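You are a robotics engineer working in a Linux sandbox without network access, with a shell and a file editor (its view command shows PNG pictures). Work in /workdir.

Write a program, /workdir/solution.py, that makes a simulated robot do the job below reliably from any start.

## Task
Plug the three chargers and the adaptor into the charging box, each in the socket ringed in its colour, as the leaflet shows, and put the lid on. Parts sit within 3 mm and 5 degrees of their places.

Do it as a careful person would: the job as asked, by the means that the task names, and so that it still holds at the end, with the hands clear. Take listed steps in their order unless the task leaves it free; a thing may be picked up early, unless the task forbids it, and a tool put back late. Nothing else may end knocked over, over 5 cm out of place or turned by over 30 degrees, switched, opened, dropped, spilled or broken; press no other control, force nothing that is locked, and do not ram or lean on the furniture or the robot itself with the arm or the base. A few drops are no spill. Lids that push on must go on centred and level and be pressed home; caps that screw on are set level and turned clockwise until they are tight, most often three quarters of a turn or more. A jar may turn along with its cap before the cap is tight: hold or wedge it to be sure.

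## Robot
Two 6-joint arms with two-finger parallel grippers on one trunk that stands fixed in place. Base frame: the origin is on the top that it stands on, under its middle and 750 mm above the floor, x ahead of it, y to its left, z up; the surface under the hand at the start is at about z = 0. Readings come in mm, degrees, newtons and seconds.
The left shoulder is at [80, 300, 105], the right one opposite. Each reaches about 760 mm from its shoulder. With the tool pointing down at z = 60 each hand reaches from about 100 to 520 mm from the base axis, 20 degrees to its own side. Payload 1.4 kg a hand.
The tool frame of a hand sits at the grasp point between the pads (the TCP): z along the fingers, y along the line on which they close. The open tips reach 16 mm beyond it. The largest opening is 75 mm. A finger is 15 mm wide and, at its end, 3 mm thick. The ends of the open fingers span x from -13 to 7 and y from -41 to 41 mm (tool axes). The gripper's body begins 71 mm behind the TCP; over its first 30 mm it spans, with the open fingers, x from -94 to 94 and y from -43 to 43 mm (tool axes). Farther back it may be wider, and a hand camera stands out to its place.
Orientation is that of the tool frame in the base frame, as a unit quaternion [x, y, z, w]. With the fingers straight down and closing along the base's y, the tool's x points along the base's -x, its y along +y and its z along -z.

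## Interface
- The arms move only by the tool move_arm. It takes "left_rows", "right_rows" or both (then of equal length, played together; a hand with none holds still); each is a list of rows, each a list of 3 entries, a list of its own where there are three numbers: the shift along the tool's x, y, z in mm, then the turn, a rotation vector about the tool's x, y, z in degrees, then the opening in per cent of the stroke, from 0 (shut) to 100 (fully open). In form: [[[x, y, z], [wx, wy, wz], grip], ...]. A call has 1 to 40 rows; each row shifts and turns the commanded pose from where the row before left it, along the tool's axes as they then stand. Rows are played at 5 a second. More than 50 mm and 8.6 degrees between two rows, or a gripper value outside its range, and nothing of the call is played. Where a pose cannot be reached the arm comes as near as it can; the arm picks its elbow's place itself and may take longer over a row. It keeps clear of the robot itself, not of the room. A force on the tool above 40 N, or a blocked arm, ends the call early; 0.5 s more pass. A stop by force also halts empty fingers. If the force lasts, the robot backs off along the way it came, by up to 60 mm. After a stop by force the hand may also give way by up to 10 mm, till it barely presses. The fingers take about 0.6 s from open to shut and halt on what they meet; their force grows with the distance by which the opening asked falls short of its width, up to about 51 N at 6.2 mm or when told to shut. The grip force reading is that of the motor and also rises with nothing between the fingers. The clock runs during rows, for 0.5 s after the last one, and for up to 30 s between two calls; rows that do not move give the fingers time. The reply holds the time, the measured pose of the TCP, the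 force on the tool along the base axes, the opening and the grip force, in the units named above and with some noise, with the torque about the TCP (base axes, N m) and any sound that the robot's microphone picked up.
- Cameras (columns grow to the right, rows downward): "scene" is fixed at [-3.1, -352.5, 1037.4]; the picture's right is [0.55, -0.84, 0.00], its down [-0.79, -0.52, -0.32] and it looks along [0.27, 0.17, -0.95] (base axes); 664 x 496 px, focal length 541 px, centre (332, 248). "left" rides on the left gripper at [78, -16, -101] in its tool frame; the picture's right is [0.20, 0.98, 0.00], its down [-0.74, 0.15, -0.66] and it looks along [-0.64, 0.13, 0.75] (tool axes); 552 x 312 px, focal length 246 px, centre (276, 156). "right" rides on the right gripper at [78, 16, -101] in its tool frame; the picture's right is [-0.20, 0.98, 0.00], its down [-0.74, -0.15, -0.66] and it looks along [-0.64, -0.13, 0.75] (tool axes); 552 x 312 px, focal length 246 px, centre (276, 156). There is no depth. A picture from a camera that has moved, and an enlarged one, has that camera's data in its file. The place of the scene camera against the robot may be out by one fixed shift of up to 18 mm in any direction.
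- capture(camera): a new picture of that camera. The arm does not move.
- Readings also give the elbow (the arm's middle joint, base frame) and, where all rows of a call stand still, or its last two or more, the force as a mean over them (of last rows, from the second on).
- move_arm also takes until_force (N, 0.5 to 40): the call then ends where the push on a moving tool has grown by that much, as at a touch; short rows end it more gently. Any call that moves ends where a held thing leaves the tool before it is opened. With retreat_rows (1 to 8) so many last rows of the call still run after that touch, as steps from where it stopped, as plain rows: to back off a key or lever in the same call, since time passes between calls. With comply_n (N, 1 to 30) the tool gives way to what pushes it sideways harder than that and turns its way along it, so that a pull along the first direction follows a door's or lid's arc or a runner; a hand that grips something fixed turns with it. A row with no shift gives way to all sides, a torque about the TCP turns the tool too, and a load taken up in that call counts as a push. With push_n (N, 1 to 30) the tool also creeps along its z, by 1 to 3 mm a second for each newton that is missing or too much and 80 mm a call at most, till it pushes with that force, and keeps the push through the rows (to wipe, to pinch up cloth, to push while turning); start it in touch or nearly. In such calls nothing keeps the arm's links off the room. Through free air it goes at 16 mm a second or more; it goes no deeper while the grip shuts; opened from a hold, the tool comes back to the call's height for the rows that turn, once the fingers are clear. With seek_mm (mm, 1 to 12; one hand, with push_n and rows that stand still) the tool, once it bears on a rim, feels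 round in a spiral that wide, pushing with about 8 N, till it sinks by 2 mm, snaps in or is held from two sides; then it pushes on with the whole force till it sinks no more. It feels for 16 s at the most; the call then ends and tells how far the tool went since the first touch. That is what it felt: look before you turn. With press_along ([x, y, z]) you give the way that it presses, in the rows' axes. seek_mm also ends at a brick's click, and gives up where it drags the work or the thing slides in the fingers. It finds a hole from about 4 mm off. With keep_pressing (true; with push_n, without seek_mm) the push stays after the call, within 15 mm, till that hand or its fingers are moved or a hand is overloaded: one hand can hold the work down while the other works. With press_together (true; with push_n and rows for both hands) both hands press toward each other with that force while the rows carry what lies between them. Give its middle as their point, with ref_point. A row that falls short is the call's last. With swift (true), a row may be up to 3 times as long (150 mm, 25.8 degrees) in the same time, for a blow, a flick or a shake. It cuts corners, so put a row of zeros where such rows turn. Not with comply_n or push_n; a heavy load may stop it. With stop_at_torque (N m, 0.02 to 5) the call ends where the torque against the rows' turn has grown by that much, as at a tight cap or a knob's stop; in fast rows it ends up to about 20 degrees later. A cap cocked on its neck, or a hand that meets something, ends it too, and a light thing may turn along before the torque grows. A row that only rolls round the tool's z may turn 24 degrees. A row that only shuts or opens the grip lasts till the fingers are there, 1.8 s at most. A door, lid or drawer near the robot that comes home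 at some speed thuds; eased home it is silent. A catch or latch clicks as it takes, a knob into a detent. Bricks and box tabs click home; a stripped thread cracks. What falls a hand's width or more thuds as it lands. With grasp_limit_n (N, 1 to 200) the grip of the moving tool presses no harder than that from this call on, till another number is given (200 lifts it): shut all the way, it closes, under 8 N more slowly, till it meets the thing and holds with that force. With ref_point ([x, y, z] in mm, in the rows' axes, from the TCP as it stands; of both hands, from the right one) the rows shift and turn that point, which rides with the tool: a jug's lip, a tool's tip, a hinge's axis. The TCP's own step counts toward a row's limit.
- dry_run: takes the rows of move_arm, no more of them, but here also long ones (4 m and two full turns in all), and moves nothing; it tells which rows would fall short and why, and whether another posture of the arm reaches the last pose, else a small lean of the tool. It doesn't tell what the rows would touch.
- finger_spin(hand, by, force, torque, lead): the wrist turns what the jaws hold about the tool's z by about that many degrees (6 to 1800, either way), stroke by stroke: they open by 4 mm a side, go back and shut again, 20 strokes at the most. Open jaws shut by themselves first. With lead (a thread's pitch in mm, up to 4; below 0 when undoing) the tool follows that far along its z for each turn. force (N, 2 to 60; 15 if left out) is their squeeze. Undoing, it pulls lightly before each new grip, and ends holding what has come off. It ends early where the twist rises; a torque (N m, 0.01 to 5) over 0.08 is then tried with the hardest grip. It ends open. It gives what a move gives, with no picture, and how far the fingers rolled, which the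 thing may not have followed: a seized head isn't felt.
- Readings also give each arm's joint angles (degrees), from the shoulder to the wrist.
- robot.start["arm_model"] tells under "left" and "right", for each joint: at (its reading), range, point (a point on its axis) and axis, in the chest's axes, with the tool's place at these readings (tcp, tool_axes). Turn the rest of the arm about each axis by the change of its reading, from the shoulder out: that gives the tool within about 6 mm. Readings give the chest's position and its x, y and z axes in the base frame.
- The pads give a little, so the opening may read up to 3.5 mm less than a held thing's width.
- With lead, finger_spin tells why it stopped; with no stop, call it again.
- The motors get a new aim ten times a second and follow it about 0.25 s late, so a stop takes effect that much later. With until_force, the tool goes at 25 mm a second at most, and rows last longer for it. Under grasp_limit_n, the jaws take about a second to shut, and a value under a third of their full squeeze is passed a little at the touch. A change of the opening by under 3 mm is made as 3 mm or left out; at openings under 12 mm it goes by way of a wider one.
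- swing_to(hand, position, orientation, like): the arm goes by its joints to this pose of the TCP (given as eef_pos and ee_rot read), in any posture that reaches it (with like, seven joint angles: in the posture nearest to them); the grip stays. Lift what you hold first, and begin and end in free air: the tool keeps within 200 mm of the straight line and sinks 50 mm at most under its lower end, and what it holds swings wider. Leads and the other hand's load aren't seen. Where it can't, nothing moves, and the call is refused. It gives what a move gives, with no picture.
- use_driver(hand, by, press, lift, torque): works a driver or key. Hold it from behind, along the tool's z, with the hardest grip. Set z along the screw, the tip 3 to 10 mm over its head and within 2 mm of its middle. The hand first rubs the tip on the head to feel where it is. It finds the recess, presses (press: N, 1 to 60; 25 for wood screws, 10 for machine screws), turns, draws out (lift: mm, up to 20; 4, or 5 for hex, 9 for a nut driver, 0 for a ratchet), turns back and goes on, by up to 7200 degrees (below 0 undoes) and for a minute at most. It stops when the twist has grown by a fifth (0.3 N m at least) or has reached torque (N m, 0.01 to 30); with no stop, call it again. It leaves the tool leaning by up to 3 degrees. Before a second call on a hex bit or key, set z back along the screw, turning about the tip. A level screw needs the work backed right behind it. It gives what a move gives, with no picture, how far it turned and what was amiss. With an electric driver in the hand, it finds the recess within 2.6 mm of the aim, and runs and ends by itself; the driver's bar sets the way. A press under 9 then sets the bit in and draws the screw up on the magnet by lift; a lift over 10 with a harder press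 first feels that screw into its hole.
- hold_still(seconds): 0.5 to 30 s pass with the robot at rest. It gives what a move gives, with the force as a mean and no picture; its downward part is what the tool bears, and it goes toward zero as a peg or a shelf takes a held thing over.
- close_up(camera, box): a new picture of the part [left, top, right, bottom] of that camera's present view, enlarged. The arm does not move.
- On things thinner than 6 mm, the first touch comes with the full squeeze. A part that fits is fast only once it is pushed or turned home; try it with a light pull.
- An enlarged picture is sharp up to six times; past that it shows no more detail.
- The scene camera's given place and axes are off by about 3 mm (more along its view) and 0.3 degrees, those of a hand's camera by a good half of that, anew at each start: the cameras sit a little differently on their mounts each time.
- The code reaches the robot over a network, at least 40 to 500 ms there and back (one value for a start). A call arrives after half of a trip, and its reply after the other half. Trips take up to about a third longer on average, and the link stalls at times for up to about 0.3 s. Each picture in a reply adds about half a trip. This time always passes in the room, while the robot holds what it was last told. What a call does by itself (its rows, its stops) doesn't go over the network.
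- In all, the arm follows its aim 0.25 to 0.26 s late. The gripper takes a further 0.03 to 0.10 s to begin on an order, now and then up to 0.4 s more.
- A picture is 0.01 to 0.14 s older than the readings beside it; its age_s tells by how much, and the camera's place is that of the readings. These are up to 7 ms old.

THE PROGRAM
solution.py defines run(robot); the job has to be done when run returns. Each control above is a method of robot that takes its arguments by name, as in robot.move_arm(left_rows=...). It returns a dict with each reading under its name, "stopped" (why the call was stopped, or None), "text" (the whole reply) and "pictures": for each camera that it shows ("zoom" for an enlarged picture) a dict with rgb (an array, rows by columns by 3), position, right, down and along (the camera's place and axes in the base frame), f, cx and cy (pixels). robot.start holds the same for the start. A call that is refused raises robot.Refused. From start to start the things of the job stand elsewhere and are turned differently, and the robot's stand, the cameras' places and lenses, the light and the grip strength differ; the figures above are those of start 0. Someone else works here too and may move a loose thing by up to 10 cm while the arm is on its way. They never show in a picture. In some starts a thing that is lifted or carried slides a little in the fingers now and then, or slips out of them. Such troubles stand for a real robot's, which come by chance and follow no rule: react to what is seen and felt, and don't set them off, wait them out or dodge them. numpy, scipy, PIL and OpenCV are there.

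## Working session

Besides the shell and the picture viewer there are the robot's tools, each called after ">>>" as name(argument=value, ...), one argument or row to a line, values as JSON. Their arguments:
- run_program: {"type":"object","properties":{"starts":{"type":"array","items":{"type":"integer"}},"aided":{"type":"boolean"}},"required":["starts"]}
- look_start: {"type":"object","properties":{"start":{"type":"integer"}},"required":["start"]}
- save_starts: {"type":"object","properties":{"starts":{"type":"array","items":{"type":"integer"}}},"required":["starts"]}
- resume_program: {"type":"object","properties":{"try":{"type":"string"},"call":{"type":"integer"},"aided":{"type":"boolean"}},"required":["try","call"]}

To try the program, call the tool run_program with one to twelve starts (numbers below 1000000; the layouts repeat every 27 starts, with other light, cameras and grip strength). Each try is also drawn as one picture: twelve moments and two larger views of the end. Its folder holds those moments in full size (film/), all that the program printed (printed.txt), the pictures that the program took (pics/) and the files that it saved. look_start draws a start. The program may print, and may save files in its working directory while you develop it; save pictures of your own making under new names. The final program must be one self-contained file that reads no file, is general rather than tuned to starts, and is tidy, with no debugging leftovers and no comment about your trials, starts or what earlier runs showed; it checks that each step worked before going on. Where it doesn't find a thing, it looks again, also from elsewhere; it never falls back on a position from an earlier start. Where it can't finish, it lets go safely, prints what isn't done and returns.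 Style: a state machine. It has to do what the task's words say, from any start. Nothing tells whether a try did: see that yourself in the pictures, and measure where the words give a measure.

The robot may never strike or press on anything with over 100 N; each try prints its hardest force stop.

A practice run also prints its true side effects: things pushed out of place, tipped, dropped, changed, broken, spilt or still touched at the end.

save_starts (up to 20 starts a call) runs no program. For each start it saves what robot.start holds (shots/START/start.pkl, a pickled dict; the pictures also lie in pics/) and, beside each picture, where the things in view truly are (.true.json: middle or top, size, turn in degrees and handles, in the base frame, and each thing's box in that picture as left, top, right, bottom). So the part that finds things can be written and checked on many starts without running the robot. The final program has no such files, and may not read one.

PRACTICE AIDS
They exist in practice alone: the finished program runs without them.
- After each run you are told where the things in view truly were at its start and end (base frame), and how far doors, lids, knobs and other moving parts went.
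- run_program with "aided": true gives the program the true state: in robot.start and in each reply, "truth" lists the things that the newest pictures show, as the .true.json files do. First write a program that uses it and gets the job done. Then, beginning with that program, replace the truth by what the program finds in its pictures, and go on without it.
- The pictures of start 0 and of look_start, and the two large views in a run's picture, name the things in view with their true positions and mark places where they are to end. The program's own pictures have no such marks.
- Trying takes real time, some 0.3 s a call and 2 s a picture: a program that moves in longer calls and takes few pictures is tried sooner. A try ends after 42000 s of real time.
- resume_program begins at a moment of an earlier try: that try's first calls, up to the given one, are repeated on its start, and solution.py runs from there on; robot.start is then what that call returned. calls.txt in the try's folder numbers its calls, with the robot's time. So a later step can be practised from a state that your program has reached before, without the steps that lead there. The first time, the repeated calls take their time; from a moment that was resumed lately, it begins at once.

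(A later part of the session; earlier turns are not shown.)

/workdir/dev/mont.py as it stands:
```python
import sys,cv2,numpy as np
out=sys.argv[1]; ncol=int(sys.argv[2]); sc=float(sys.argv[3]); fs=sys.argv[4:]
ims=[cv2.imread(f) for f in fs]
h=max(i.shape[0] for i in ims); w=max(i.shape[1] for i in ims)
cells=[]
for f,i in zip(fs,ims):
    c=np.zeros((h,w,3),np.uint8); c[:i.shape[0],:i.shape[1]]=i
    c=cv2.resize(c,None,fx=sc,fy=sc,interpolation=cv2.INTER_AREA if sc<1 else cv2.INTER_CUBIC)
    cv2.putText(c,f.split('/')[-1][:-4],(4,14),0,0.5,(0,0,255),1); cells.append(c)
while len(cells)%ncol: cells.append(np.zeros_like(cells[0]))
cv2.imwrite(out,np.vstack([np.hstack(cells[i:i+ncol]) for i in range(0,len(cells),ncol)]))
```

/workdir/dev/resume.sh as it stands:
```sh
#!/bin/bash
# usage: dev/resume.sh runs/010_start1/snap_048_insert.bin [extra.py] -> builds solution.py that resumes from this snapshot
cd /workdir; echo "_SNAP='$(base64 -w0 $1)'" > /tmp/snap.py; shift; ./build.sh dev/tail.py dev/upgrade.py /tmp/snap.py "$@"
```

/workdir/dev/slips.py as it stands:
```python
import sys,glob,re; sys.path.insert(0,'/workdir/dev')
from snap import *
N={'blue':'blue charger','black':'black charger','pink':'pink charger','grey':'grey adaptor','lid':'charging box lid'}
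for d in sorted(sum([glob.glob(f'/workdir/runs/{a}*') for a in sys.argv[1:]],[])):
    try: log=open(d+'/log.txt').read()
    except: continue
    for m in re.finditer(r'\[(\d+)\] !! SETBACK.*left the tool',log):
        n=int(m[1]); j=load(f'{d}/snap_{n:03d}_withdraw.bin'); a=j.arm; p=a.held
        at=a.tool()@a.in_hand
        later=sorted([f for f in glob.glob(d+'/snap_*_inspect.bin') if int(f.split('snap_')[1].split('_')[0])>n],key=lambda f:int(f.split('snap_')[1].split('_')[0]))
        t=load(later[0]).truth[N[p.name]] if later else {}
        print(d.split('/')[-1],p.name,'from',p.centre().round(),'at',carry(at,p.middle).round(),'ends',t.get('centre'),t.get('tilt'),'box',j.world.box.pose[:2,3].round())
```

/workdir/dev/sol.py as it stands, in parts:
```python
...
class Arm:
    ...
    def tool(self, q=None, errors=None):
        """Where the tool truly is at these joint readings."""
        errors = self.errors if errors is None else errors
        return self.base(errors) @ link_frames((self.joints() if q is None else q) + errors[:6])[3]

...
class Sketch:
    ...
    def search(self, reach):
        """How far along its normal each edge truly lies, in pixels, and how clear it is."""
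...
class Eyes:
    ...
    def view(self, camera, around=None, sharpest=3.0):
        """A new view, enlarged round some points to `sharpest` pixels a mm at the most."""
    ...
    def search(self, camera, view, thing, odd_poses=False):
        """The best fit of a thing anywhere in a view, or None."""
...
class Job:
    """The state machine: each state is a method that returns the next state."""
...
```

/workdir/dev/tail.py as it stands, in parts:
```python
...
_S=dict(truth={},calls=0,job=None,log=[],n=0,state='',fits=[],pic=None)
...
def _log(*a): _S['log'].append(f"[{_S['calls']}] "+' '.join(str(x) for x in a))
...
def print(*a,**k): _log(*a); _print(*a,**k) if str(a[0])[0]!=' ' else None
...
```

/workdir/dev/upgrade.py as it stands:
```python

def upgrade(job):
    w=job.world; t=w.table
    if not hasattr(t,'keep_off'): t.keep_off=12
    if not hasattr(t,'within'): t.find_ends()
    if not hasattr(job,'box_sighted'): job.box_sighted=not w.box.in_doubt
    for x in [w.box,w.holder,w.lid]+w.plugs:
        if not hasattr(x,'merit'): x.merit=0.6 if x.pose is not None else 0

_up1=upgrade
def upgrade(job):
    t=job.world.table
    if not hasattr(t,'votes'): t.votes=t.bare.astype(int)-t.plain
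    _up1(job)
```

>>> run_program(
  starts=[82,84,86,88,91,92,93,95,97,98,73,75],
  aided=true,
)

```text
start 82: the program ran to its end; ended at 943 s after 519 calls; force stops 0; side effects: none; picture: runs/044_start82/film.png
truly, at the start (base frame, mm): blue charger middle [458.0, -254.0, 35.0], turned -174.0 degrees; black charger middle [141.0, 32.0, 17.0], turned 17.0 degrees; pink charger middle [149.0, -67.0, 14.0], turned 107.0 degrees; grey adaptor middle [381.0, 46.0, 20.0], turned -68.0 degrees; charging box lid middle [338.0, 211.0, 18.0], turned 178.0 degrees; battery cover middle [350.0, 350.0, 8.0], turned -105.0 degrees; charger holder middle [343.0, -267.0, 14.0], turned -84.0 degrees; camera body middle [337.0, 434.0, 18.0], turned -78.0 degrees; charging box cord middle [543.0, -248.0, 21.0]; camera battery middle [230.0, 360.0, 14.0], turned -15.0 degrees; steel thumb nut middle [225.0, 450.0, 8.0], turned 90.0 degrees; charging box plug middle [687.0, -320.0, 160.0], turned -90.0 degrees; charging box middle [270.0, -20.0, 41.0], turned -90.0 degrees; leaflet middle [598.0, 35.0, 133.0], turned -89.0 degrees; leaflet middle [559.0, 590.0, 133.0], turned -90.0 degrees
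truly, at the end (base frame, mm): charging box lid middle [270.0, -20.0, 94.0], turned 90.0 degrees; steel thumb nut middle [225.0, 450.0, 8.0], turned 90.0 degrees; camera battery middle [230.0, 360.0, 14.0], turned -15.0 degrees; charger holder middle [342.0, -265.0, 14.0], turned -84.0 degrees; camera body middle [337.0, 434.0, 18.0], turned -78.0 degrees; battery cover middle [350.0, 350.0, 8.0], turned -105.0 degrees; charging box cord middle [543.0, -248.0, 21.0]; charging box middle [270.0, -20.0, 41.0], turned -90.0 degrees; leaflet middle [559.0, 590.0, 133.0], turned -90.0 degrees; charging box plug middle [687.0, -320.0, 160.0], turned -90.0 degrees
setback insert the right arm was stopped in row 7 (right hand): the held thing left the tool; the commanded pose is now the measured one; setback withdraw the black part has slipped out; setback take the pink part is not where it was;

start 84: the program ran to its end; ended at 984 s after 519 calls; force stops 0; side effects: none; picture: runs/044_start84/film.png
truly, at the start (base frame, mm): blue charger middle [430.0, 115.0, 13.0], turned 88.0 degrees; black charger middle [242.0, -283.0, 17.0], turned -171.0 degrees; pink charger middle [127.0, 18.0, 14.0], turned 114.0 degrees; grey adaptor middle [160.0, -203.0, 23.0], turned 24.0 degrees; charging box lid middle [268.0, 319.0, 18.0], turned 12.0 degrees; battery cover middle [350.0, 450.0, 8.0], turned -105.0 degrees; charger holder middle [320.0, -155.0, 14.0], turned -90.0 degrees; charging box cord middle [543.0, -148.0, 21.0]; leaflet middle [590.0, 136.0, 133.0], turned -87.0 degrees; camera battery middle [230.0, 460.0, 14.0], turned -15.0 degrees; charging box middle [270.0, 80.0, 41.0], turned -90.0 degrees; camera body middle [337.0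, 534.0, 18.0], turned -78.0 degrees; charging box plug middle [687.0, -220.0, 160.0], turned -90.0 degrees; steel thumb nut middle [225.0, 550.0, 8.0], turned 90.0 degrees; leaflet middle [559.0, 690.0, 133.0], turned -90.0 degrees
truly, at the end (base frame, mm): charging box lid middle [269.0, 80.0, 94.0], turned -90.0 degrees; camera battery middle [230.0, 460.0, 14.0], turned -15.0 degrees; battery cover middle [350.0, 450.0, 8.0], turned -105.0 degrees; camera body middle [337.0, 534.0, 18.0], turned -78.0 degrees; charger holder middle [320.0, -154.0, 14.0], turned -90.0 degrees; charging box cord middle [543.0, -148.0, 21.0]; charging box middle [270.0, 80.0, 41.0], turned -90.0 degrees; leaflet middle [559.0, 690.0, 133.0], turned -90.0 degrees
setback set_down the left arm was stopped in row 40 (left hand): the held thing left the tool; the commanded pose is now the measured one; setback withdraw the pink part has slipped out; setback cover the left arm was stopped in row 9 (left hand): the held thing left the tool; the commanded pose is now the measured one; setback withdraw the lid part has slipped out;

start 86: the program ran to its end; ended at 578 s after 372 calls; force stops 0; side effects: none; picture: runs/044_start86/film.png
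truly, at the start (base frame, mm): blue charger middle [333.0, -147.0, 35.0], turned 171.0 degrees; black charger middle [259.0, -268.0, 17.0], turned -7.0 degrees; pink charger middle [268.0, -136.0, 37.0], turned 171.0 degrees; grey adaptor middle [440.0, 69.0, 20.0], turned -49.0 degrees; charging box lid middle [293.0, 330.0, 18.0], turned -171.0 degrees; battery cover middle [350.0, 450.0, 8.0], turned -105.0 degrees; charging box cord middle [543.0, -148.0, 21.0]; leaflet middle [594.0, 120.0, 133.0], turned -90.0 degrees; charging box middle [270.0, 80.0, 41.0], turned -90.0 degrees; camera body middle [337.0, 534.0, 18.0], turned -78.0 degrees; charger holder middle [218.0, -128.0, 14.0], turned -99.0 degrees; charging box plug middle [687.0, -220.0, 160.0], turned -90.0 degrees; steel thumb nut middle [225.0, 550.0, 8.0], turned 90.0 degrees; leaflet middle [559.0, 690.0, 133.0], turned -90.0 degrees
truly, at the end (base frame, mm): charging box lid middle [270.0, 80.0, 94.0], turned 90.0 degrees; camera battery middle [230.0, 460.0, 14.0], turned -15.0 degrees; steel thumb nut middle [225.0, 550.0, 8.0], turned 90.0 degrees; battery cover middle [350.0, 450.0, 8.0], turned -105.0 degrees; camera body middle [337.0, 534.0, 18.0], turned -78.0 degrees; charger holder middle [218.0, -129.0, 14.0], turned -99.0 degrees; charging box cord middle [543.0, -148.0, 21.0]; charging box middle [270.0, 80.0, 41.0], turned -90.0 degrees; leaflet middle [559.0, 690.0, 133.0], turned -90.0 degrees
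setback take the grey part is not where it was;

start 88: the program ran to its end; ended at 761 s after 435 calls; force stops 0; side effects: none; picture: runs/044_start88/film.png
truly, at the start (base frame, mm): blue charger middle [140.0, -28.0, 13.0], turned 34.0 degrees; black charger middle [201.0, -213.0, 17.0], turned 5.0 degrees; pink charger middle [166.0, 163.0, 14.0], turned -25.0 degrees; grey adaptor middle [321.0, -265.0, 20.0], turned 86.0 degrees; charging box lid middle [267.0, 318.0, 18.0], turned -8.0 degrees; battery cover middle [350.0, 450.0, 8.0], turned -105.0 degrees; charger holder middle [320.0, -155.0, 14.0], turned -90.0 degrees; charging box cord middle [543.0, -148.0, 21.0]; leaflet middle [583.0, 110.0, 133.0], turned -90.0 degrees; charging box middle [270.0, 80.0, 41.0], turned -90.0 degrees; camera body middle [337.0, 534.0, 18.0], turned -78.0 degrees; charging box plug middle [687.0, -220.0, 160.0], turned -90.0 degrees; leaflet middle [559.0, 690.0, 133.0], turned -90.0 degrees
truly, at the end (base frame, mm): charging box lid middle [270.0, 81.0, 94.0], turned -90.0 degrees; camera battery middle [230.0, 460.0, 14.0], turned -15.0 degrees; steel thumb nut middle [225.0, 550.0, 8.0], turned 90.0 degrees; battery cover middle [350.0, 450.0, 8.0], turned -105.0 degrees; camera body middle [337.0, 534.0, 18.0], turned -78.0 degrees; charger holder middle [320.0, -154.0, 14.0], turned -90.0 degrees; charging box cord middle [543.0, -148.0, 21.0]; charging box middle [270.0, 80.0, 41.0], turned -90.0 degrees; leaflet middle [559.0, 690.0, 133.0], turned -90.0 degrees

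start 91: the program ran to its end; ended at 740 s after 468 calls; force stops 0; side effects: none; picture: runs/044_start91/film.png
truly, at the start (base frame, mm): blue charger middle [380.0, 144.0, 13.0], turned 141.0 degrees; black charger middle [104.0, 124.0, 17.0], turned 45.0 degrees; pink charger middle [355.0, -263.0, 14.0], turned -171.0 degrees; grey adaptor middle [404.0, -5.0, 20.0], turned -25.0 degrees; charging box lid middle [308.0, 290.0, 18.0], turned -1.0 degrees; battery cover middle [350.0, 450.0, 8.0], turned -105.0 degrees; charger holder middle [320.0, -155.0, 14.0], turned -90.0 degrees; charging box cord middle [543.0, -148.0, 21.0]; leaflet middle [603.0, 160.0, 133.0], turned -90.0 degrees; camera battery middle [230.0, 460.0, 14.0], turned -15.0 degrees; charging box middle [270.0, 80.0, 41.0], turned -90.0 degrees; camera body middle [337.0, 534.0, 18.0], turned -78.0 degrees; leaflet middle [559.0, 690.0, 133.0], turned -90.0 degrees
truly, at the end (base frame, mm): blue charger middle [270.0, 168.0, 42.0], turned -90.0 degrees; charging box lid middle [269.0, 80.0, 94.0], turned -90.0 degrees; camera battery middle [230.0, 460.0, 14.0], turned -15.0 degrees; steel thumb nut middle [225.0, 550.0, 8.0], turned 90.0 degrees; battery cover middle [350.0, 450.0, 8.0], turned -105.0 degrees; camera body middle [337.0, 534.0, 18.0], turned -78.0 degrees; charger holder middle [321.0, -148.0, 14.0], turned -92.0 degrees; charging box cord middle [543.0, -148.0, 21.0]; charging box middle [270.0, 80.0, 41.0], turned -90.0 degrees; wrist cuff middle [235.0, 840.0, 44.0], turned -82.0 degrees; leaflet middle [559.0, 690.0, 133.0], turned -90.0 degrees
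setback take the black part is not where it was;

start 92: the program ran to its end; ended at 760 s after 497 calls; force stops 0; side effects: none; picture: runs/044_start92/film.png
truly, at the start (base frame, mm): blue charger middle [384.0, -186.0, 13.0], turned 141.0 degrees; black charger middle [121.0, -133.0, 17.0], turned -146.0 degrees; pink charger middle [408.0, -108.0, 14.0], turned 135.0 degrees; grey adaptor middle [310.0, -452.0, 20.0], turned -98.0 degrees; charging box lid middle [246.0, 111.0, 18.0], turned -9.0 degrees; camera body middle [337.0, 334.0, 18.0], turned -78.0 degrees; battery cover middle [350.0, 250.0, 8.0], turned -105.0 degrees; charger holder middle [320.0, -355.0, 14.0], turned -90.0 degrees; charging box cord middle [543.0, -348.0, 21.0]; camera battery middle [230.0, 260.0, 14.0], turned -15.0 degrees; steel thumb nut middle [225.0, 350.0, 8.0], turned 90.0 degrees; charging box middle [270.0, -120.0, 41.0], turned -90.0 degrees; leaflet middle [559.0, 490.0, 133.0], turned -90.0 degrees; charging box plug middle [687.0, -420.0, 160.0], turned -90.0 degrees; leaflet middle [578.0, -42.0, 133.0], turned -92.0 degrees
truly, at the end (base frame, mm): blue charger middle [270.0, -32.0, 42.0], turned 90.0 degrees; black charger middle [270.0, -84.0, 46.0], turned 90.0 degrees; pink charger middle [270.0, -136.0, 44.0], turned 90.0 degrees; grey adaptor middle [270.0, -204.0, 43.0], turned 90.0 degrees; charging box lid middle [270.0, -120.0, 94.0], turned 90.0 degrees; charger holder middle [320.0, -354.0, 14.0], turned -90.0 degrees; steel thumb nut middle [225.0, 350.0, 8.0], turned 90.0 degrees; camera body middle [337.0, 334.0, 18.0], turned -78.0 degrees; camera battery middle [230.0, 260.0, 14.0], turned -15.0 degrees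; charging box middle [270.0, -120.0, 41.0], turned -90.0 degrees; battery cover middle [350.0, 250.0, 8.0], turned -105.0 degrees; charging box cord middle [543.0, -348.0, 21.0]; leaflet middle [559.0, 490.0, 133.0], turned -90.0 degrees; charging box plug middle [687.0, -420.0, 160.0], turned -90.0 degrees
setback take the pink part is not where it was; setback cover the right arm was stopped in row 5 (right hand): the held thing left the tool; the commanded pose is now the measured one; setback withdraw the lid part has slipped out;

start 93: the program ran to its end; ended at 834 s after 481 calls; force stops 0; side effects: none; picture: runs/044_start93/film.png
truly, at the start (base frame, mm): blue charger middle [88.0, 44.0, 13.0], turned -5.0 degrees; black charger middle [132.0, 131.0, 17.0], turned -66.0 degrees; pink charger middle [57.0, -86.0, 14.0], turned 63.0 degrees; grey adaptor middle [430.0, 107.0, 20.0], turned 133.0 degrees; charging box lid middle [319.0, 330.0, 18.0], turned -1.0 degrees; battery cover middle [350.0, 450.0, 8.0], turned -105.0 degrees; charger holder middle [320.0, -155.0, 14.0], turned -90.0 degrees; charging box cord middle [543.0, -148.0, 21.0]; leaflet middle [598.0, 145.0, 133.0], turned -90.0 degrees; charging box middle [270.0, 80.0, 41.0], turned -90.0 degrees; camera body middle [337.0, 534.0, 18.0], turned -78.0 degrees; charging box plug middle [687.0, -220.0, 160.0], turned -90.0 degrees; steel thumb nut middle [225.0, 550.0, 8.0], turned 90.0 degrees; leaflet middle [559.0, 690.0, 133.0], turned -90.0 degrees
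truly, at the end (base frame, mm): charging box lid middle [270.0, 80.0, 94.0], turned -90.0 degrees; camera battery middle [230.0, 460.0, 14.0], turned -15.0 degrees; steel thumb nut middle [225.0, 550.0, 8.0], turned 90.0 degrees; battery cover middle [350.0, 450.0, 8.0], turned -105.0 degrees; camera body middle [337.0, 534.0, 18.0], turned -78.0 degrees; charger holder middle [320.0, -152.0, 14.0], turned -91.0 degrees; charging box cord middle [543.0, -148.0, 21.0]; charging box middle [270.0, 80.0, 41.0], turned -90.0 degrees; wrist cuff middle [235.0, 840.0, 44.0], turned -82.0 degrees; leaflet middle [559.0, 690.0, 133.0], turned -90.0 degrees

start 95: the program ran to its end; ended at 1139 s after 619 calls; force stops 0; side effects: none; picture: runs/044_start95/film.png
truly, at the start (base frame, mm): blue charger middle [392.0, -413.0, 13.0], turned 135.0 degrees; black charger middle [134.0, -435.0, 17.0], turned -40.0 degrees; pink charger middle [385.0, -309.0, 14.0], turned -105.0 degrees; grey adaptor middle [132.0, -647.0, 25.0], turned 58.0 degrees; charging box lid middle [245.0, -87.0, 18.0], turned -12.0 degrees; leaflet middle [559.0, 290.0, 133.0], turned -90.0 degrees; charging box middle [270.0, -320.0, 41.0], turned -90.0 degrees; leaflet middle [598.0, -290.0, 133.0], turned -90.0 degrees; camera body middle [337.0, 134.0, 18.0], turned -78.0 degrees; camera bracket middle [356.0, 488.0, 9.0], turned -96.0 degrees; steel thumb nut middle [225.0, 150.0, 8.0], turned 90.0 degrees; battery cover middle [350.0, 50.0, 8.0], turned -105.0 degrees; camera battery middle [230.0, 60.0, 14.0], turned -15.0 degrees; charging box cord middle [543.0, -548.0, 21.0]; charger holder middle [259.0, -585.0, 14.0], turned -89.0 degrees; charging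 box plug middle [687.0, -620.0, 160.0], turned -90.0 degrees
truly, at the end (base frame, mm): charging box lid middle [269.0, -320.0, 94.0], turned -89.0 degrees; charging box middle [269.0, -320.0, 41.0], turned -89.0 degrees; camera bracket middle [356.0, 488.0, 9.0], turned -96.0 degrees; charger holder middle [260.0, -588.0, 14.0], turned -88.0 degrees; steel thumb nut middle [225.0, 150.0, 8.0], turned 90.0 degrees; leaflet middle [598.0, -290.0, 133.0], turned -90.0 degrees; charging box cord middle [543.0, -548.0, 21.0]; camera body middle [337.0, 134.0, 18.0], turned -78.0 degrees; leaflet middle [559.0, 290.0, 133.0], turned -90.0 degrees; camera battery middle [230.0, 60.0, 14.0], turned -15.0 degrees
setback set_down the right arm was stopped in row 8 (right hand): the held thing left the tool; the commanded pose is now the measured one; setback withdraw the pink part has slipped out;

start 97: the program ran to its end; ended at 905 s after 671 calls; force stops 0; side effects: none; picture: runs/044_start97/film.png
truly, at the start (base frame, mm): blue charger middle [386.0, -555.0, 35.0], turned 180.0 degrees; black charger middle [64.0, -599.0, 17.0], turned -27.0 degrees; pink charger middle [346.0, -271.0, 14.0], turned 76.0 degrees; grey adaptor middle [240.0, -555.0, 36.0], turned 180.0 degrees; charging box lid middle [261.0, -80.0, 18.0], turned -13.0 degrees; leaflet middle [509.0, 290.0, 133.0], turned -90.0 degrees; leaflet middle [530.0, -226.0, 133.0], turned -91.0 degrees; charging box middle [220.0, -320.0, 41.0], turned -90.0 degrees; camera body middle [287.0, 134.0, 18.0], turned -78.0 degrees; camera bracket middle [306.0, 488.0, 9.0], turned -96.0 degrees; battery cover middle [300.0, 50.0, 8.0], turned -105.0 degrees; steel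 thumb nut middle [175.0, 150.0, 8.0], turned 90.0 degrees; charging box cord middle [493.0, -548.0, 21.0]; charger holder middle [270.0, -555.0, 14.0], turned -90.0 degrees; camera battery middle [180.0, 60.0, 14.0], turned -15.0 degrees
truly, at the end (base frame, mm): charging box lid middle [220.0, -320.0, 94.0], turned -90.0 degrees; wrist cuff middle [185.0, 440.0, 44.0], turned -82.0 degrees; charging box middle [220.0, -320.0, 41.0], turned -90.0 degrees; marker block middle [190.0, 535.0, 16.0], turned -100.0 degrees; camera bracket middle [306.0, 488.0, 9.0], turned -96.0 degrees; charger holder middle [269.0, -550.0, 14.0], turned -91.0 degrees; leaflet middle [530.0, -226.0, 133.0], turned -91.0 degrees; charging box cord middle [493.0, -548.0, 21.0]; steel thumb nut middle [175.0, 150.0, 8.0], turned 90.0 degrees; leaflet middle [509.0, 290.0, 133.0], turned -90.0 degrees; camera body middle [287.0, 134.0, 18.0], turned -78.0 degrees; camera battery middle [180.0, 60.0, 14.0], turned -15.0 degrees
setback scout not found: black; setback set_down the right arm was stopped in row 6 (right hand): the held thing left the tool; the commanded pose is now the measured one; setback withdraw the pink part has slipped out; setback set_down the pink plug does not find the holder's slot;

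start 98: the program ran to its end; ended at 780 s after 475 calls; force stops 0; side effects: none; picture: runs/044_start98/film.png
truly, at the start (base frame, mm): blue charger middle [209.0, -100.0, 13.0], turned -108.0 degrees; black charger middle [124.0, -87.0, 17.0], turned 118.0 degrees; pink charger middle [111.0, 54.0, 14.0], turned 112.0 degrees; grey adaptor middle [275.0, -280.0, 20.0], turned -180.0 degrees; charging box lid middle [273.0, 310.0, 18.0], turned 4.0 degrees; charger holder middle [320.0, -155.0, 14.0], turned -90.0 degrees; battery cover middle [350.0, 450.0, 8.0], turned -105.0 degrees; charging box cord middle [543.0, -148.0, 21.0]; leaflet middle [577.0, 127.0, 133.0], turned -91.0 degrees; charging box middle [270.0, 80.0, 41.0], turned -90.0 degrees; camera body middle [337.0, 534.0, 18.0], turned -78.0 degrees; charging box plug middle [687.0, -220.0, 160.0], turned -90.0 degrees; leaflet middle [559.0, 690.0, 133.0], turned -90.0 degrees
truly, at the end (base frame, mm): charging box lid middle [270.0, 79.0, 94.0], turned -90.0 degrees; camera battery middle [230.0, 460.0, 14.0], turned -15.0 degrees; steel thumb nut middle [225.0, 550.0, 8.0], turned 90.0 degrees; camera body middle [337.0, 534.0, 18.0], turned -78.0 degrees; battery cover middle [350.0, 450.0, 8.0], turned -105.0 degrees; charger holder middle [320.0, -152.0, 14.0], turned -90.0 degrees; charging box cord middle [543.0, -148.0, 21.0]; charging box middle [270.0, 80.0, 41.0], turned -90.0 degrees; leaflet middle [559.0, 690.0, 133.0], turned -90.0 degrees

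start 73: the program ran to its end; ended at 763 s after 450 calls; force stops 0; side effects: none; picture: runs/044_start73/film.png
truly, at the start (base frame, mm): blue charger middle [152.0, -176.0, 13.0], turned 6.0 degrees; black charger middle [358.0, -482.0, 17.0], turned 82.0 degrees; pink charger middle [157.0, -472.0, 14.0], turned 177.0 degrees; grey adaptor middle [432.0, -13.0, 20.0], turned 118.0 degrees; charging box lid middle [330.0, 119.0, 18.0], turned -2.0 degrees; camera body middle [337.0, 334.0, 18.0], turned -78.0 degrees; battery cover middle [350.0, 250.0, 8.0], turned -105.0 degrees; charger holder middle [320.0, -355.0, 14.0], turned -90.0 degrees; charging box cord middle [543.0, -348.0, 21.0]; camera battery middle [230.0, 260.0, 14.0], turned -15.0 degrees; steel thumb nut middle [225.0, 350.0, 8.0], turned 90.0 degrees; charging box middle [270.0, -120.0, 41.0], turned -90.0 degrees; leaflet middle [559.0, 490.0, 133.0], turned -90.0 degrees; leaflet middle [598.0, -68.0, 133.0], turned -91.0 degrees
truly, at the end (base frame, mm): charging box lid middle [269.0, -119.0, 94.0], turned -90.0 degrees; charger holder middle [320.0, -356.0, 14.0], turned -90.0 degrees; steel thumb nut middle [225.0, 350.0, 8.0], turned 90.0 degrees; camera body middle [337.0, 334.0, 18.0], turned -78.0 degrees; camera battery middle [230.0, 260.0, 14.0], turned -15.0 degrees; battery cover middle [350.0, 250.0, 8.0], turned -105.0 degrees; charging box middle [270.0, -120.0, 41.0], turned -90.0 degrees; charging box cord middle [543.0, -348.0, 21.0]; leaflet middle [559.0, 490.0, 133.0], turned -90.0 degrees; charging box plug middle [687.0, -420.0, 160.0], turned -90.0 degrees
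setback take the blue part is not where it was;

start 75: the program ran to its end; ended at 628 s after 426 calls; force stops 0; side effects: none; picture: runs/044_start75/film.png
truly, at the start (base frame, mm): blue charger middle [352.0, -146.0, 13.0], turned -140.0 degrees; black charger middle [48.0, -480.0, 17.0], turned -124.0 degrees; pink charger middle [321.0, -455.0, 37.0], turned -180.0 degrees; grey adaptor middle [83.0, -152.0, 20.0], turned -7.0 degrees; charging box lid middle [233.0, 47.0, 18.0], turned -179.0 degrees; leaflet middle [509.0, 390.0, 133.0], turned -90.0 degrees; camera body middle [287.0, 234.0, 18.0], turned -78.0 degrees; leaflet middle [536.0, -161.0, 133.0], turned -86.0 degrees; battery cover middle [300.0, 150.0, 8.0], turned -105.0 degrees; charging box cord middle [493.0, -448.0, 21.0]; charging box middle [220.0, -220.0, 41.0], turned -90.0 degrees; charger holder middle [270.0, -455.0, 14.0], turned -90.0 degrees; steel thumb nut middle [175.0, 250.0, 8.0], turned 90.0 degrees; camera battery middle [180.0, 160.0, 14.0], turned -15.0 degrees; camera bracket middle [306.0, 588.0, 9.0], turned -96.0 degrees; charging box plug middle [637.0, -520.0, 160.0], turned -90.0 degrees
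truly, at the end (base frame, mm): charging box lid middle [219.0, -219.0, 94.0], turned -90.0 degrees; charger holder middle [270.0, -454.0, 14.0], turned -90.0 degrees; charging box middle [220.0, -220.0, 41.0], turned -90.0 degrees; camera bracket middle [306.0, 588.0, 9.0], turned -96.0 degrees; steel thumb nut middle [175.0, 250.0, 8.0], turned 90.0 degrees; camera body middle [287.0, 234.0, 18.0], turned -78.0 degrees; charging box cord middle [493.0, -448.0, 21.0]; leaflet middle [509.0, 390.0, 133.0], turned -90.0 degrees; camera battery middle [180.0, 160.0, 14.0], turned -15.0 degrees; leaflet middle [536.0, -161.0, 133.0], turned -86.0 degrees; battery cover middle [300.0, 150.0, 8.0], turned -105.0 degrees; charging box plug middle [637.0, -520.0, 160.0], turned -90.0 degrees
```

```bash
cd /workdir; cat dev/verdict.py; python3 dev/verdict.py 044; python3 dev/slips.py 044; grep -E '== (take|set_down|insert|cover|survey|scout|press|sweep)|SETBACK' runs/044_start97/log.txt | cut -c1-150
```

```text
import sys,glob,re; sys.path.insert(0,'/workdir/dev')
from snap import *
Z={'blue charger':(88,42),'black charger':(36,46),'pink charger':(-16,44),'grey adaptor':(-84,43),'charging box lid':(0,94)}
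for d in sorted(sum([glob.glob(f'/workdir/runs/{a}*') for a in sys.argv[1:]],[])):
    fs=sorted(glob.glob(d+'/snap_*.bin'),key=lambda f:int(f.split('snap_')[1].split('_')[0]))
    if not fs: continue
    j=load(fs[-1]); t=j.truth; b=np.array(t['charging box']['centre']); out=''
    for n,(y,z) in Z.items():
        e=np.array(t[n]['centre'])-[b[0],b[1]+y,z]; out+=f" {n.split()[0][:4]}{'' if np.abs(e).max()<1.5 else e.round().astype(int).tolist()}"
    if not __import__("os").path.exists(d+"/log.txt"): print(d,"NO LOG"); continue
    log=open(d+'/log.txt').read()
    F=[np.linalg.norm(np.array(x.split(),float)) for x in re.findall(r'move \{[^}]*\} \[([^\]]*)\]',log)]
    print(d.split('/')[-1],out,'| waiting',len(j.waiting),'setbacks',log.count('SETBACK'),'press_top',log.count('== press_top'),'takes',log.count('== take'),f'maxF {max(F+[0]):.0f}','EXC'*('Traceback' in log))
044_start73  blue blac pink grey char | waiting 0 setbacks 1 press_top 0 takes 12 maxF 24 
044_start75  blue blac pink grey char | waiting 0 setbacks 0 press_top 0 takes 11 maxF 23 
044_start82  blue blac pink grey char | waiting 0 setbacks 3 press_top 0 takes 14 maxF 23 
044_start84  blue blac pink grey char | waiting 0 setbacks 4 press_top 0 takes 14 maxF 27 
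044_start86  blue blac pink grey char | waiting 0 setbacks 1 press_top 0 takes 9 maxF 22 
044_start88  blue blac pink grey char | waiting 0 setbacks 0 press_top 0 takes 11 maxF 22 
044_start91  blue blac pink grey char | waiting 0 setbacks 1 press_top 0 takes 12 maxF 22 
044_start92  blue blac pink grey char | waiting 0 setbacks 3 press_top 0 takes 14 maxF 27 
044_start93  blue blac pink grey char | waiting 0 setbacks 0 press_top 0 takes 12 maxF 22 
044_start95  blue blac pink grey char | waiting 0 setbacks 2 press_top 0 takes 13 maxF 27 
044_start97  blue blac pink grey char | waiting 0 setbacks 4 press_top 0 takes 10 maxF 28 
044_start98  blue blac pink grey char | waiting 0 setbacks 0 press_top 0 takes 13 maxF 21 
044_start82 black from [ 342. -264.   47.] at [ 343. -244.  146.] ends [344.0, -265.0, 68.0] 1 box [270. -19.]
044_start84 pink from [134.  20.  14.] at [ 120. -120.  211.] ends [117.0, -192.0, 18.0] 90 box [270.  79.]
044_start84 lid from [267. 321.  -0.] at [284. 284. 106.] ends [276.0, 306.0, 18.0] 0 box [269.  80.]
044_start92 lid from [245. 113.   1.] at [244. 111.  77.] ends [243.0, 105.0, 18.0] 0 box [ 270. -120.]
044_start95 pink from [ 439. -341.   15.] at [ 438. -342.  132.] ends [432.0, -304.0, 18.0] 90 box [ 276. -321.]
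044_start97 pink from [ 337. -341.   14.] at [ 335. -343.   95.] ends [310.0, -324.0, 18.0] 90 box [ 219. -324.]
[5] == survey  t=0 real=16
[82] == scout  t=61 real=207
[269] !! SETBACK not found: black
[273] == survey  t=328 real=629
[287] == take blue right w34 tilt -15 q[-39.  29.  -8.  58. -10.  50.] t=345 real=652
[298] == insert socket [ 219. -235.   34.] tilt -15 q[ 23. -27.  48.  55.  -4.  22.] t=359 real=662
[326] == take black right w40 tilt 0 q[-94.  21.  13.  55.   0.  23.] t=399 real=706
[337] == set_down table [  81. -600.   17.] tilt -1 q[-99.  12.  26.  51.   1.  80.] t=413 real=716
[349] == take black right w40 tilt 36 q[-115.   27.   20.   59.   33.   59.] t=431 real=730
[359] == set_down holder [ 311. -560.   28.] tilt -54 q[-30.   1.  42.  11. -43.  44.] t=442 real=737
[377] == take black right w34 tilt -23 q[-49.  14.  16.  44.  17. -47.] t=475 real=763
[389] == insert socket [ 221. -286.   34.] tilt -21 q[ 14. -22.  47.  70. -19. 105.] t=490 real=773
[418] == take pink right w36 tilt -8 q[ 4. 11. 26. 45. -1. 17.] t=530 real=817
[429] == set_down table [ 340. -359.   14.] tilt -9 q[ -4.   6.  32.  51.  10. -94.] t=544 real=830
[440] == take pink right w36 tilt 36 q[ 20.  19.  32.  51. -32. -68.] t=564 real=847
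[453] == set_down holder [ 314. -561.   29.] tilt -51 q[-29.   0.  40.  17. -42.  48.] t=578 real=859
[454] !! SETBACK the right arm was stopped in row 6 (right hand): the held thing left the tool; the commanded pose is now the measured one
[458] !! SETBACK the pink part has slipped out
[463] == survey  t=592 real=868
[476] == scout  t=620 real=894
[484] == take pink right w28 tilt 32 q[-23.  33.   9.  75.  17.  26.] t=636 real=910
[496] == set_down holder [ 164. -561.   28.] tilt -58 q[ -95.    7.   35.   55.   59. -101.] t=652 real=922
[538] !! SETBACK the pink plug does not find the holder's slot
[544] == set_down holder [ 313. -563.   31.] tilt -56 q[-63.   0.  39.  15.  48. -48.] t=717 real=994
[561] == take pink right w28 tilt -18 q[-47.  16.  12.  47.  14. -45.] t=748 real=1025
[572] == insert socket [ 219. -340.   34.] tilt -18 q[ -18.  -22.   47.   70.   18. -109.] t=762 real=1035
[600] == take grey right w40 tilt -18 q[-59.   4.  24.  50.  16. -57.] t=799 real=1079
[611] == insert socket [ 220. -391.   34.] tilt -18 q[-28. -22.  45.  58. -15.  59.] t=814 real=1088
[640] == take lid right w12.0 tilt -4 q[44. 11. 23. 52. -2. 56.] t=854 real=1128
[650] == cover rim [ 219. -325.   76.] tilt -4 q[-20. -24.  36.  75.  -2.  69.] t=867 real=1138
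```

```bash
cd /workdir && grep -E 'identify black' runs/044_start97/log.txt | awk '{print}' | python3 -c "
import sys,re
for l in sys.stdin:
    m=re.search(r'err \[([^\]]*)\]',l); e=[float(x) for x in m[1].split()]
    if abs(e[0])+abs(e[1])<40 or float(l.split()[3][1:])>0.33: print(l.strip()[:170])
" | head -30; grep -E '^\[(49[5-9]|5[0-3][0-9])\]' runs/044_start97/log.txt | cut -c1-170 | head -50
```

```text
[28]   identify black m0.42 sh0.98 st0.73 li0.71 ha0.22 pin48/0.75 moved [-0.4 -1.  -0.6] [-0.6 -0.2  0.4] err [  2.4 -12.4  -6.1]
[49]   identify black m0.42 sh0.98 st0.73 li0.73 ha0.22 pin48/0.73 moved [ 0.  -3.  -2.1] [0.2 0.2 4.1] err [  1.7 -10.3  -4.6]
[73]   identify black m0.44 sh0.98 st0.73 li0.73 ha0.22 pin48/0.77 moved [ 0.9  0.1 -0.4] [-0.4 -0.5 -1.7] err [  2.9 -13.6  -7. ]
[205]   identify black m0.04 sh0.88 st0.36 li0.94 ha0.83 pin48/0.52 moved [-0.4 -0.2  0. ] [-0.3  0.  -0.3] err [-11.5   4.5  -2.4]
[206]   identify black m0.11 sh1.00 st0.40 li0.90 ha0.70 pin48/0.56 moved [-0.6  0.1 -0.1] [-0.1  0.1 -0.3] err [28.3 -1.6  1. ]
[220]   identify black m0.48 sh0.62 st0.72 li0.92 ha0.21 pin12/0.92 moved [-0.1  0.1  0.1] [ 0.1 -0.2  1.1] err [221.4 736.1  -0.4]
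[280]   identify black m0.42 sh0.98 st0.72 li0.71 ha0.22 pin48/0.75 moved [-0.4 -1.  -0.6] [-0.5 -0.2  0.5] err [  2.4 -12.4  -6.1]
[325]   identify black m0.79 sh1.00 st0.90 li0.99 ha0.68 pin48/0.81 moved [0.5 0.5 2. ] [ 0.   0.3 -0. ] err [-3.5 -3.9  1.1]
[348]   identify black m0.75 sh1.00 st0.88 li0.99 ha0.71 pin48/0.84 moved [ 0.5 -0.3  1.9] [-0.5  0.2  0.4] err [-4.6 -4.6  0.7]
[376]   identify black m0.73 sh0.69 st0.94 li0.99 ha0.18 pin0/0.00 moved [ 0.1 -0.4 -0.9] [-0.5 -0.2  0.3] err [-0.1 -5.1 -1. ]
[495]   held pink m0.79 sh0.83 st0.90 li0.99 ha0.00 pin36/0.86 moved [ 0.2 -0.3 -0. ] [-0.3  0.1 -0.1] err [-1.7 -4.   1.2] true [309.0, -324.0, 42.0] 91
[495] == bring  t=652 real=921
[496] == set_down holder [ 164. -561.   28.] tilt -58 q[ -95.    7.   35.   55.   59. -101.] t=652 real=922
[498]   fit holder m0.45 sh0.43 st0.72 li0.88 moved [-1.9 -0.3  0.1] [-0.4  0.1 -0.2] err [-2.3 -6.3  1.8]
[500]   held pink m0.56 sh0.76 st0.78 li0.77 ha0.00 pin36/0.57 moved [-0.1  0.1  0.2] [0.1 0.3 0.2] err [-1.8 -5.5  3.5] true [159.0, -554.0, 66.0] 2
[501]   fit holder m0.42 sh0.56 st0.58 li0.99 moved [ 0.6 -1.5  1.6] [-0.2  0.2 -0.6] err [-1.8 -7.7  3.4]
[504]    settle 3 [0.3 0.  1.2] [-0.1  0.1  0.2]
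[505]    move {'until_force': 6} [-0.8 -1.3  0.8] [0.  0.7 0.1] []
[506]    move {'until_force': 6} [-2.2  0.3  7.5] [0.7 1.7 0.1] []
[511]    settle 3 [-0.1  0.   0.9] [-0.3 -0.1  0.1]
[512]    move {'until_force': 6} [-0.3 -0.5  1.7] [ 0.3 -0.2  0. ] []
[513]    move {'until_force': 6} [ 0.7 -0.2  1.1] [ 0.4 -0.2 -0.1] ["stopped in row 4 (right hand): the force on the tool changed by as much as was asked; the commanded p
[519]    settle 4 [0.7 0.6 0.9] [ 0.2 -0.2 -0.1]
[520]    move {'until_force': 6} [-0.1  0.3  0.4] [0.  0.4 0. ] []
[521]    move {'until_force': 6} [-0.1  0.3 -0.4] [ 0.2 -0.3 -0.3] ["stopped in row 6 (right hand): the force on the tool changed by as much as was asked; the commanded p
[527]    settle 4 [0.3 2.1 0.6] [ 0.3 -0.3 -0.1]
[528]    move {'until_force': 6} [0.8 1.5 0. ] [0.2 0.5 0.2] []
[529]    move {'until_force': 6} [0.1 1.  0.6] [ 0.3 -0.1  0.1] ["stopped in row 5 (right hand): the force on the tool changed by as much as was asked; the commanded pose
[534]    settle 3 [ 0.2 -0.1  0.2] [ 0.2 -0.1 -0. ]
[535]    move {'until_force': 6} [-0.5 -0.7  0.9] [ 0.2 -0.2  0.3] []
[536]    move {'until_force': 6} [-0.2  0.2 -1.1] [ 0.9 -0.4 -0.3] ["stopped in row 6 (right hand): the force on the tool changed by as much as was asked; the commanded p
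[538] !! SETBACK the pink plug does not find the holder's slot
[538] == withdraw  t=711 real=987
```

```bash
cd /workdir && ls runs/044_start97/pics | grep -E 'scene.png|right.png|left.png' | sort -n | head -40 | tr '\n' ' '; python3 dev/mont.py view/m.png 3 0.8 $(ls runs/044_start97/pics/*_scene.png | sort -t/ -k4 -n | sed -n 2,7p)
```

```text
000_left.png 000_right.png 000_scene.png 001_scene.png 002_scene.png 009_scene.png 042_scene.png 070_scene.png 099_right.png 102_right.png 104_right.png 107_right.png 109_right.png 112_right.png 114_right.png 135_right.png 136_right.png 137_right.png 156_right.png 176_right.png 196_right.png 208_left.png 210_left.png 212_left.png 214_left.png 216_left.png 218_left.png 221_left.png 231_right.png 241_left.png 249_left.png 258_left.png 268_right.png 277_left.png 278_left.png 287_left.png 295_left.png 296_left.png 310_scene.png 403_right.png 
```

View /workdir/view/m.png

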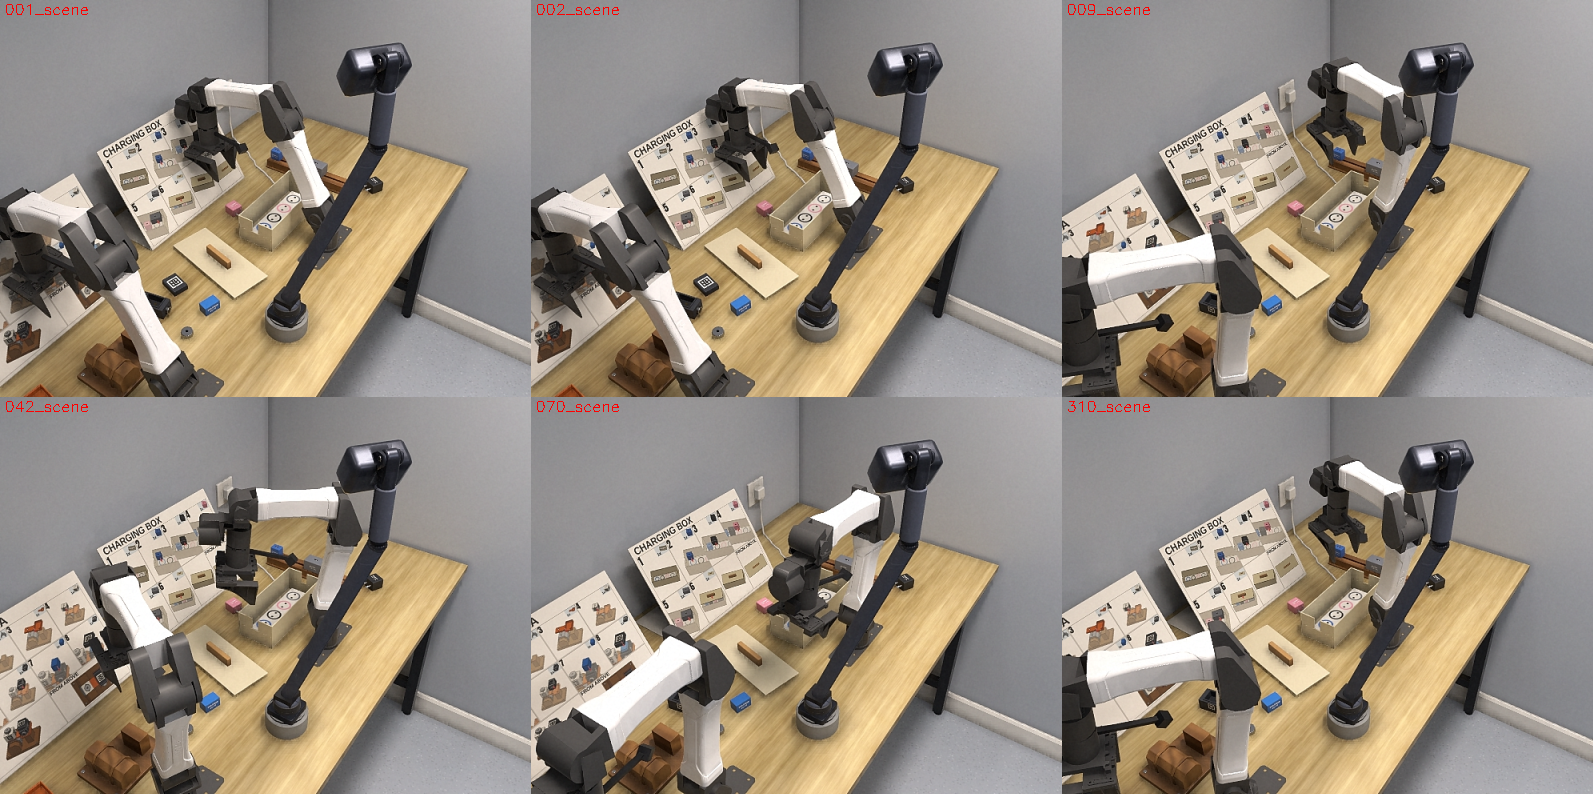

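```bash
cd /workdir && grep -E '^\[(19[0-9]|20[0-9])\]' runs/044_start97/log.txt | cut -c1-170; grep -E 'holder|errors' runs/044_start97/log.txt | head -14 | cut -c1-170; python3 dev/mont.py view/m.png 3 0.6 runs/044_start97/f20[4-6]_identify_black.jpg runs/044_start97/f325_identify_black.jpg runs/044_start97/f501_*.jpg runs/044_start97/f500_*.jpg
```

```text
[191]   fit box m0.67 sh0.78 st0.82 li0.92 moved [ 1.4  0.7 -0.6] [ 0.1 -0.   0.1] err [ 0.5 -2.5 -0.6]
[191]    cal [-70.  32. -40.  68.  -9.  17.] pre [-0.9 -0.3  0.3] [-0.1  0.  -0.1]
[191]    errors [-0.2  0.3  0.4  0.2 -0.3  0.2] [ 1.5 -2.9 -0.3] [ 0.1 -0.1 -0. ] [-0.3  0.3  0.2] res  [1.6 0.3]
[194]   identify black m0.12 sh0.98 st0.49 li0.83 ha0.63 pin48/0.41 moved [ 0.1 -0.4  0.2] [0.2 0.  1.6] err [222.2 734.8  -1.8]
[195]   identify black m0.02 sh0.43 st0.43 li0.98 ha0.55 pin0/0.00 moved [-2.4  0.1  1.1] [ -4.9 -11.1  -1.1] err [380.5 211.4   1.7]
[196]   identify black m0.06 sh0.71 st0.55 li0.95 ha0.59 pin23/0.01 moved [-0.9 -1.  -0.2] [0.  0.1 0.9] err [237.9 651.6  -0.6]
[197]   identify black m-0.05 sh0.70 st0.29 li0.83 ha0.75 pin36/0.53 moved [-0.6  0.5 -0.2] [-0.   0.  -0.3] err [260.  550.3  -0.4]
[198]   identify black m-0.07 sh0.76 st0.40 li0.60 ha0.55 pin7/0.02 moved [-0.2  0.6 -0.6] [ 0.2 -0.2 -2.5] err [104.4 733.4  -1.6]
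[199]   identify black m-0.46 sh0.28 st0.01 li0.83 ha0.82 pin0/0.00 moved [-0.  -0.4 -0.1] [-0.  -0.  -0.1] err [-45.5 710.    0.1]
[203]   identify black m-0.29 sh0.11 st0.67 li0.73 ha0.78 pin0/0.00 moved [0.2 0.  0. ] [ 0.  -0.   0.2] err [172.3 213.7   0.5]
[204]   identify black m-0.10 sh0.49 st0.22 li0.98 ha0.77 pin0/0.00 moved [-0.1  0.4  0.1] [-0.  -0.  -1.5] err [  72.  -319.8    3.7]
[205]   identify black m0.04 sh0.88 st0.36 li0.94 ha0.83 pin48/0.52 moved [-0.4 -0.2  0. ] [-0.3  0.  -0.3] err [-11.5   4.5  -2.4]
[206]   identify black m0.11 sh1.00 st0.40 li0.90 ha0.70 pin48/0.56 moved [-0.6  0.1 -0.1] [-0.1  0.1 -0.3] err [28.3 -1.6  1. ]
[207]   identify black m-0.19 sh0.84 st0.31 li0.90 ha0.84 pin48/0.57 moved [-11.7   7.8   5.9] [ 3.6 -4.2  4.6] err [  1.7 -52.4   5.2]
[208]   identify black m-0.40 sh0.44 st0.02 li0.39 ha0.31 pin0/0.00 moved [ 0.  -0.2  0. ] [-0.   0.   0.1] err [256.7 -85.2   0.2]
[13]   fit holder m-0.10 sh0.63 st0.08 li0.72 moved [-4.8 17.3 -6.3] [ 0.1 -0.   0.8] err [-22.8 820.3  -6.3]
[14]   fit holder m0.03 sh0.20 st0.29 li0.70 moved [21.2 20.5  2. ] [ 0.  -0.  -0.6] err [-20.8 939.5   2. ]
[15]   fit holder m-0.07 sh0.20 st0.08 li0.73 moved [  8.1 -10.9   4.6] [0.  0.  1.6] err [-57.9 892.1   4.6]
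[38]   fit holder m-0.06 sh0.46 st0.12 li0.73 moved [ -6.1 -14.5   1.7] [ 0.  -0.  -5.1] err [-32.1 792.5   1.7]
[39]   fit holder m-0.07 sh0.42 st0.16 li0.63 moved [1.3 0.1 1.1] [-0.1  0.1  6.2] err [-16.7 935.1   1.1]
[40]   fit holder m-0.08 sh0.58 st0.12 li0.71 moved [ 0.2 22.4 -3.4] [0.  0.  1.7] err [-13.8 865.4  -3.4]
[62]   fit holder m-0.03 sh0.40 st0.12 li0.80 moved [ 8.5 14.2  0.1] [ 0.   0.  -0.8] err [-33.5 833.2   0.1]
[63]   fit holder m-0.03 sh0.41 st0.11 li0.82 moved [ 4.3 16.1 -1.6] [ 0.  0. -0.] err [-33.7 831.1  -1.6]
[64]   fit holder m-0.01 sh0.40 st0.13 li0.83 moved [ 3.3 20.  -3.7] [-0.   0.1 -0.7] err [-30.7 831.   -3.7]
[95]    errors [ 0.1 -0.2 -0.1  1.5 -1.4  0.6] [ 5.6 -0.8 -1.9] [ 0.  -0.3  0. ] [ 0.6  0.4 -0.2] res  [0.8 0.5]
[98]   fit holder m-0.20 sh0.53 st0.03 li0.56 moved [16.6 -4.9  0.1] [-0.  -0.1  1.2] err [-53.4  22.1   0.1]
[99]   fit holder m-0.14 sh0.70 st0.20 li0.38 moved [-5.3  4.7 -0.3] [ 0.  0. -2.] err [-203.3  -12.3   -0.3]
[100]   fit holder m-0.19 sh0.67 st0.02 li0.66 moved [ -8.7 -20.7  -0.2] [-0.1  0.1 -0.2] err [-170.7 -101.7   -0.2]
[116]   fit holder m-0.07 sh0.54 st0.36 li0.28 moved [-4.  29.8  0.1] [ 0.   0.  -4.6] err [ 30.  576.8   0.1]
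```

View /workdir/view/m.png

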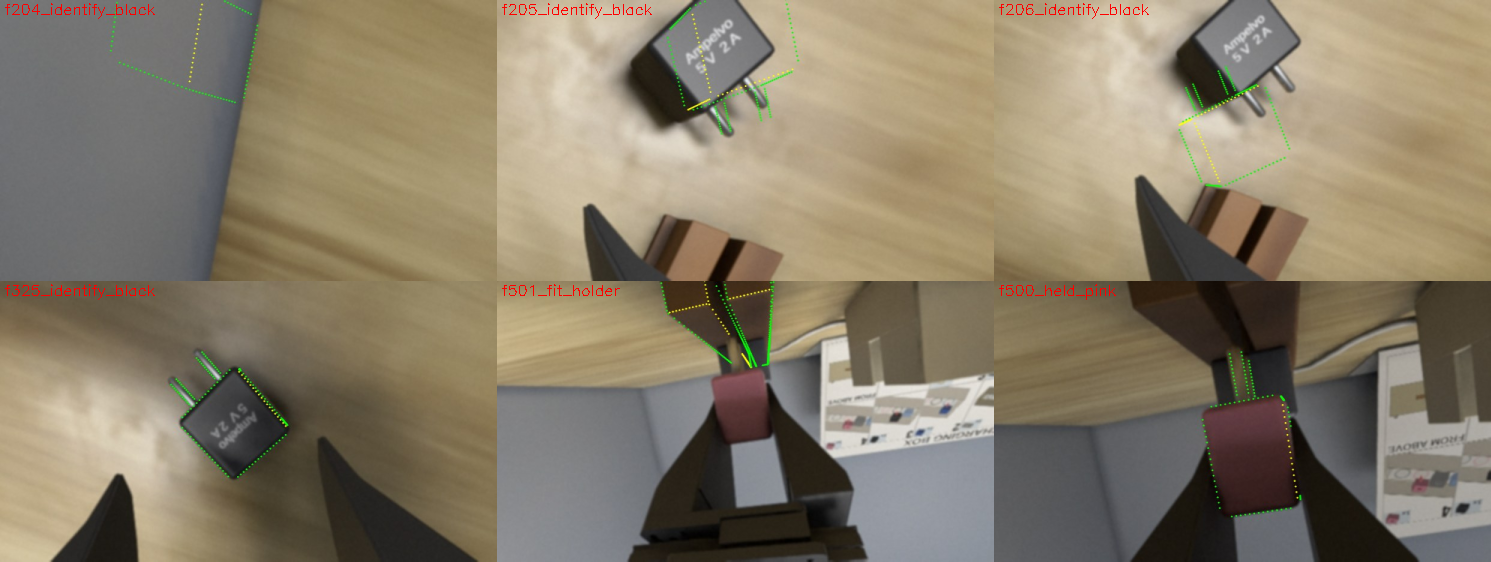

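```bash
cd /workdir; cat > dev/extra.py <<'EOF'
def _patch(job):
    old=Job.height_over
    def ho(s,where):
        h=old(s,where); s.eyes.view(s.arm.side); v=s.eyes.view('scene')
        t=_S['truth']; _log('   height',round(h,1),'aim',where[:3,3].round(1),'est',(s.arm.tool()@s.arm.in_hand)[:3,3].round(1),t['pink charger'],t['charger holder'])
        return h
    Job.height_over=ho
    oldrec=Job.recover
    Job.recover=lambda s,e: None
    Job.choose=lambda s: None
EOF
dev/resume.sh runs/044_start97/snap_496_set_down.bin dev/extra.py; grep -n "" runs/044_start97/calls.txt | sed -n '1,2p;$p'; tail -3 runs/044_start97/log.txt
```

```text
1:1 0.1 s capture
2:2 0.4 s capture
671:671 904.8 s move_arm
[670] == choose  t=901 real=1181
[670] == finish  t=901 real=1181
[671] == report  t=905 real=1183
```

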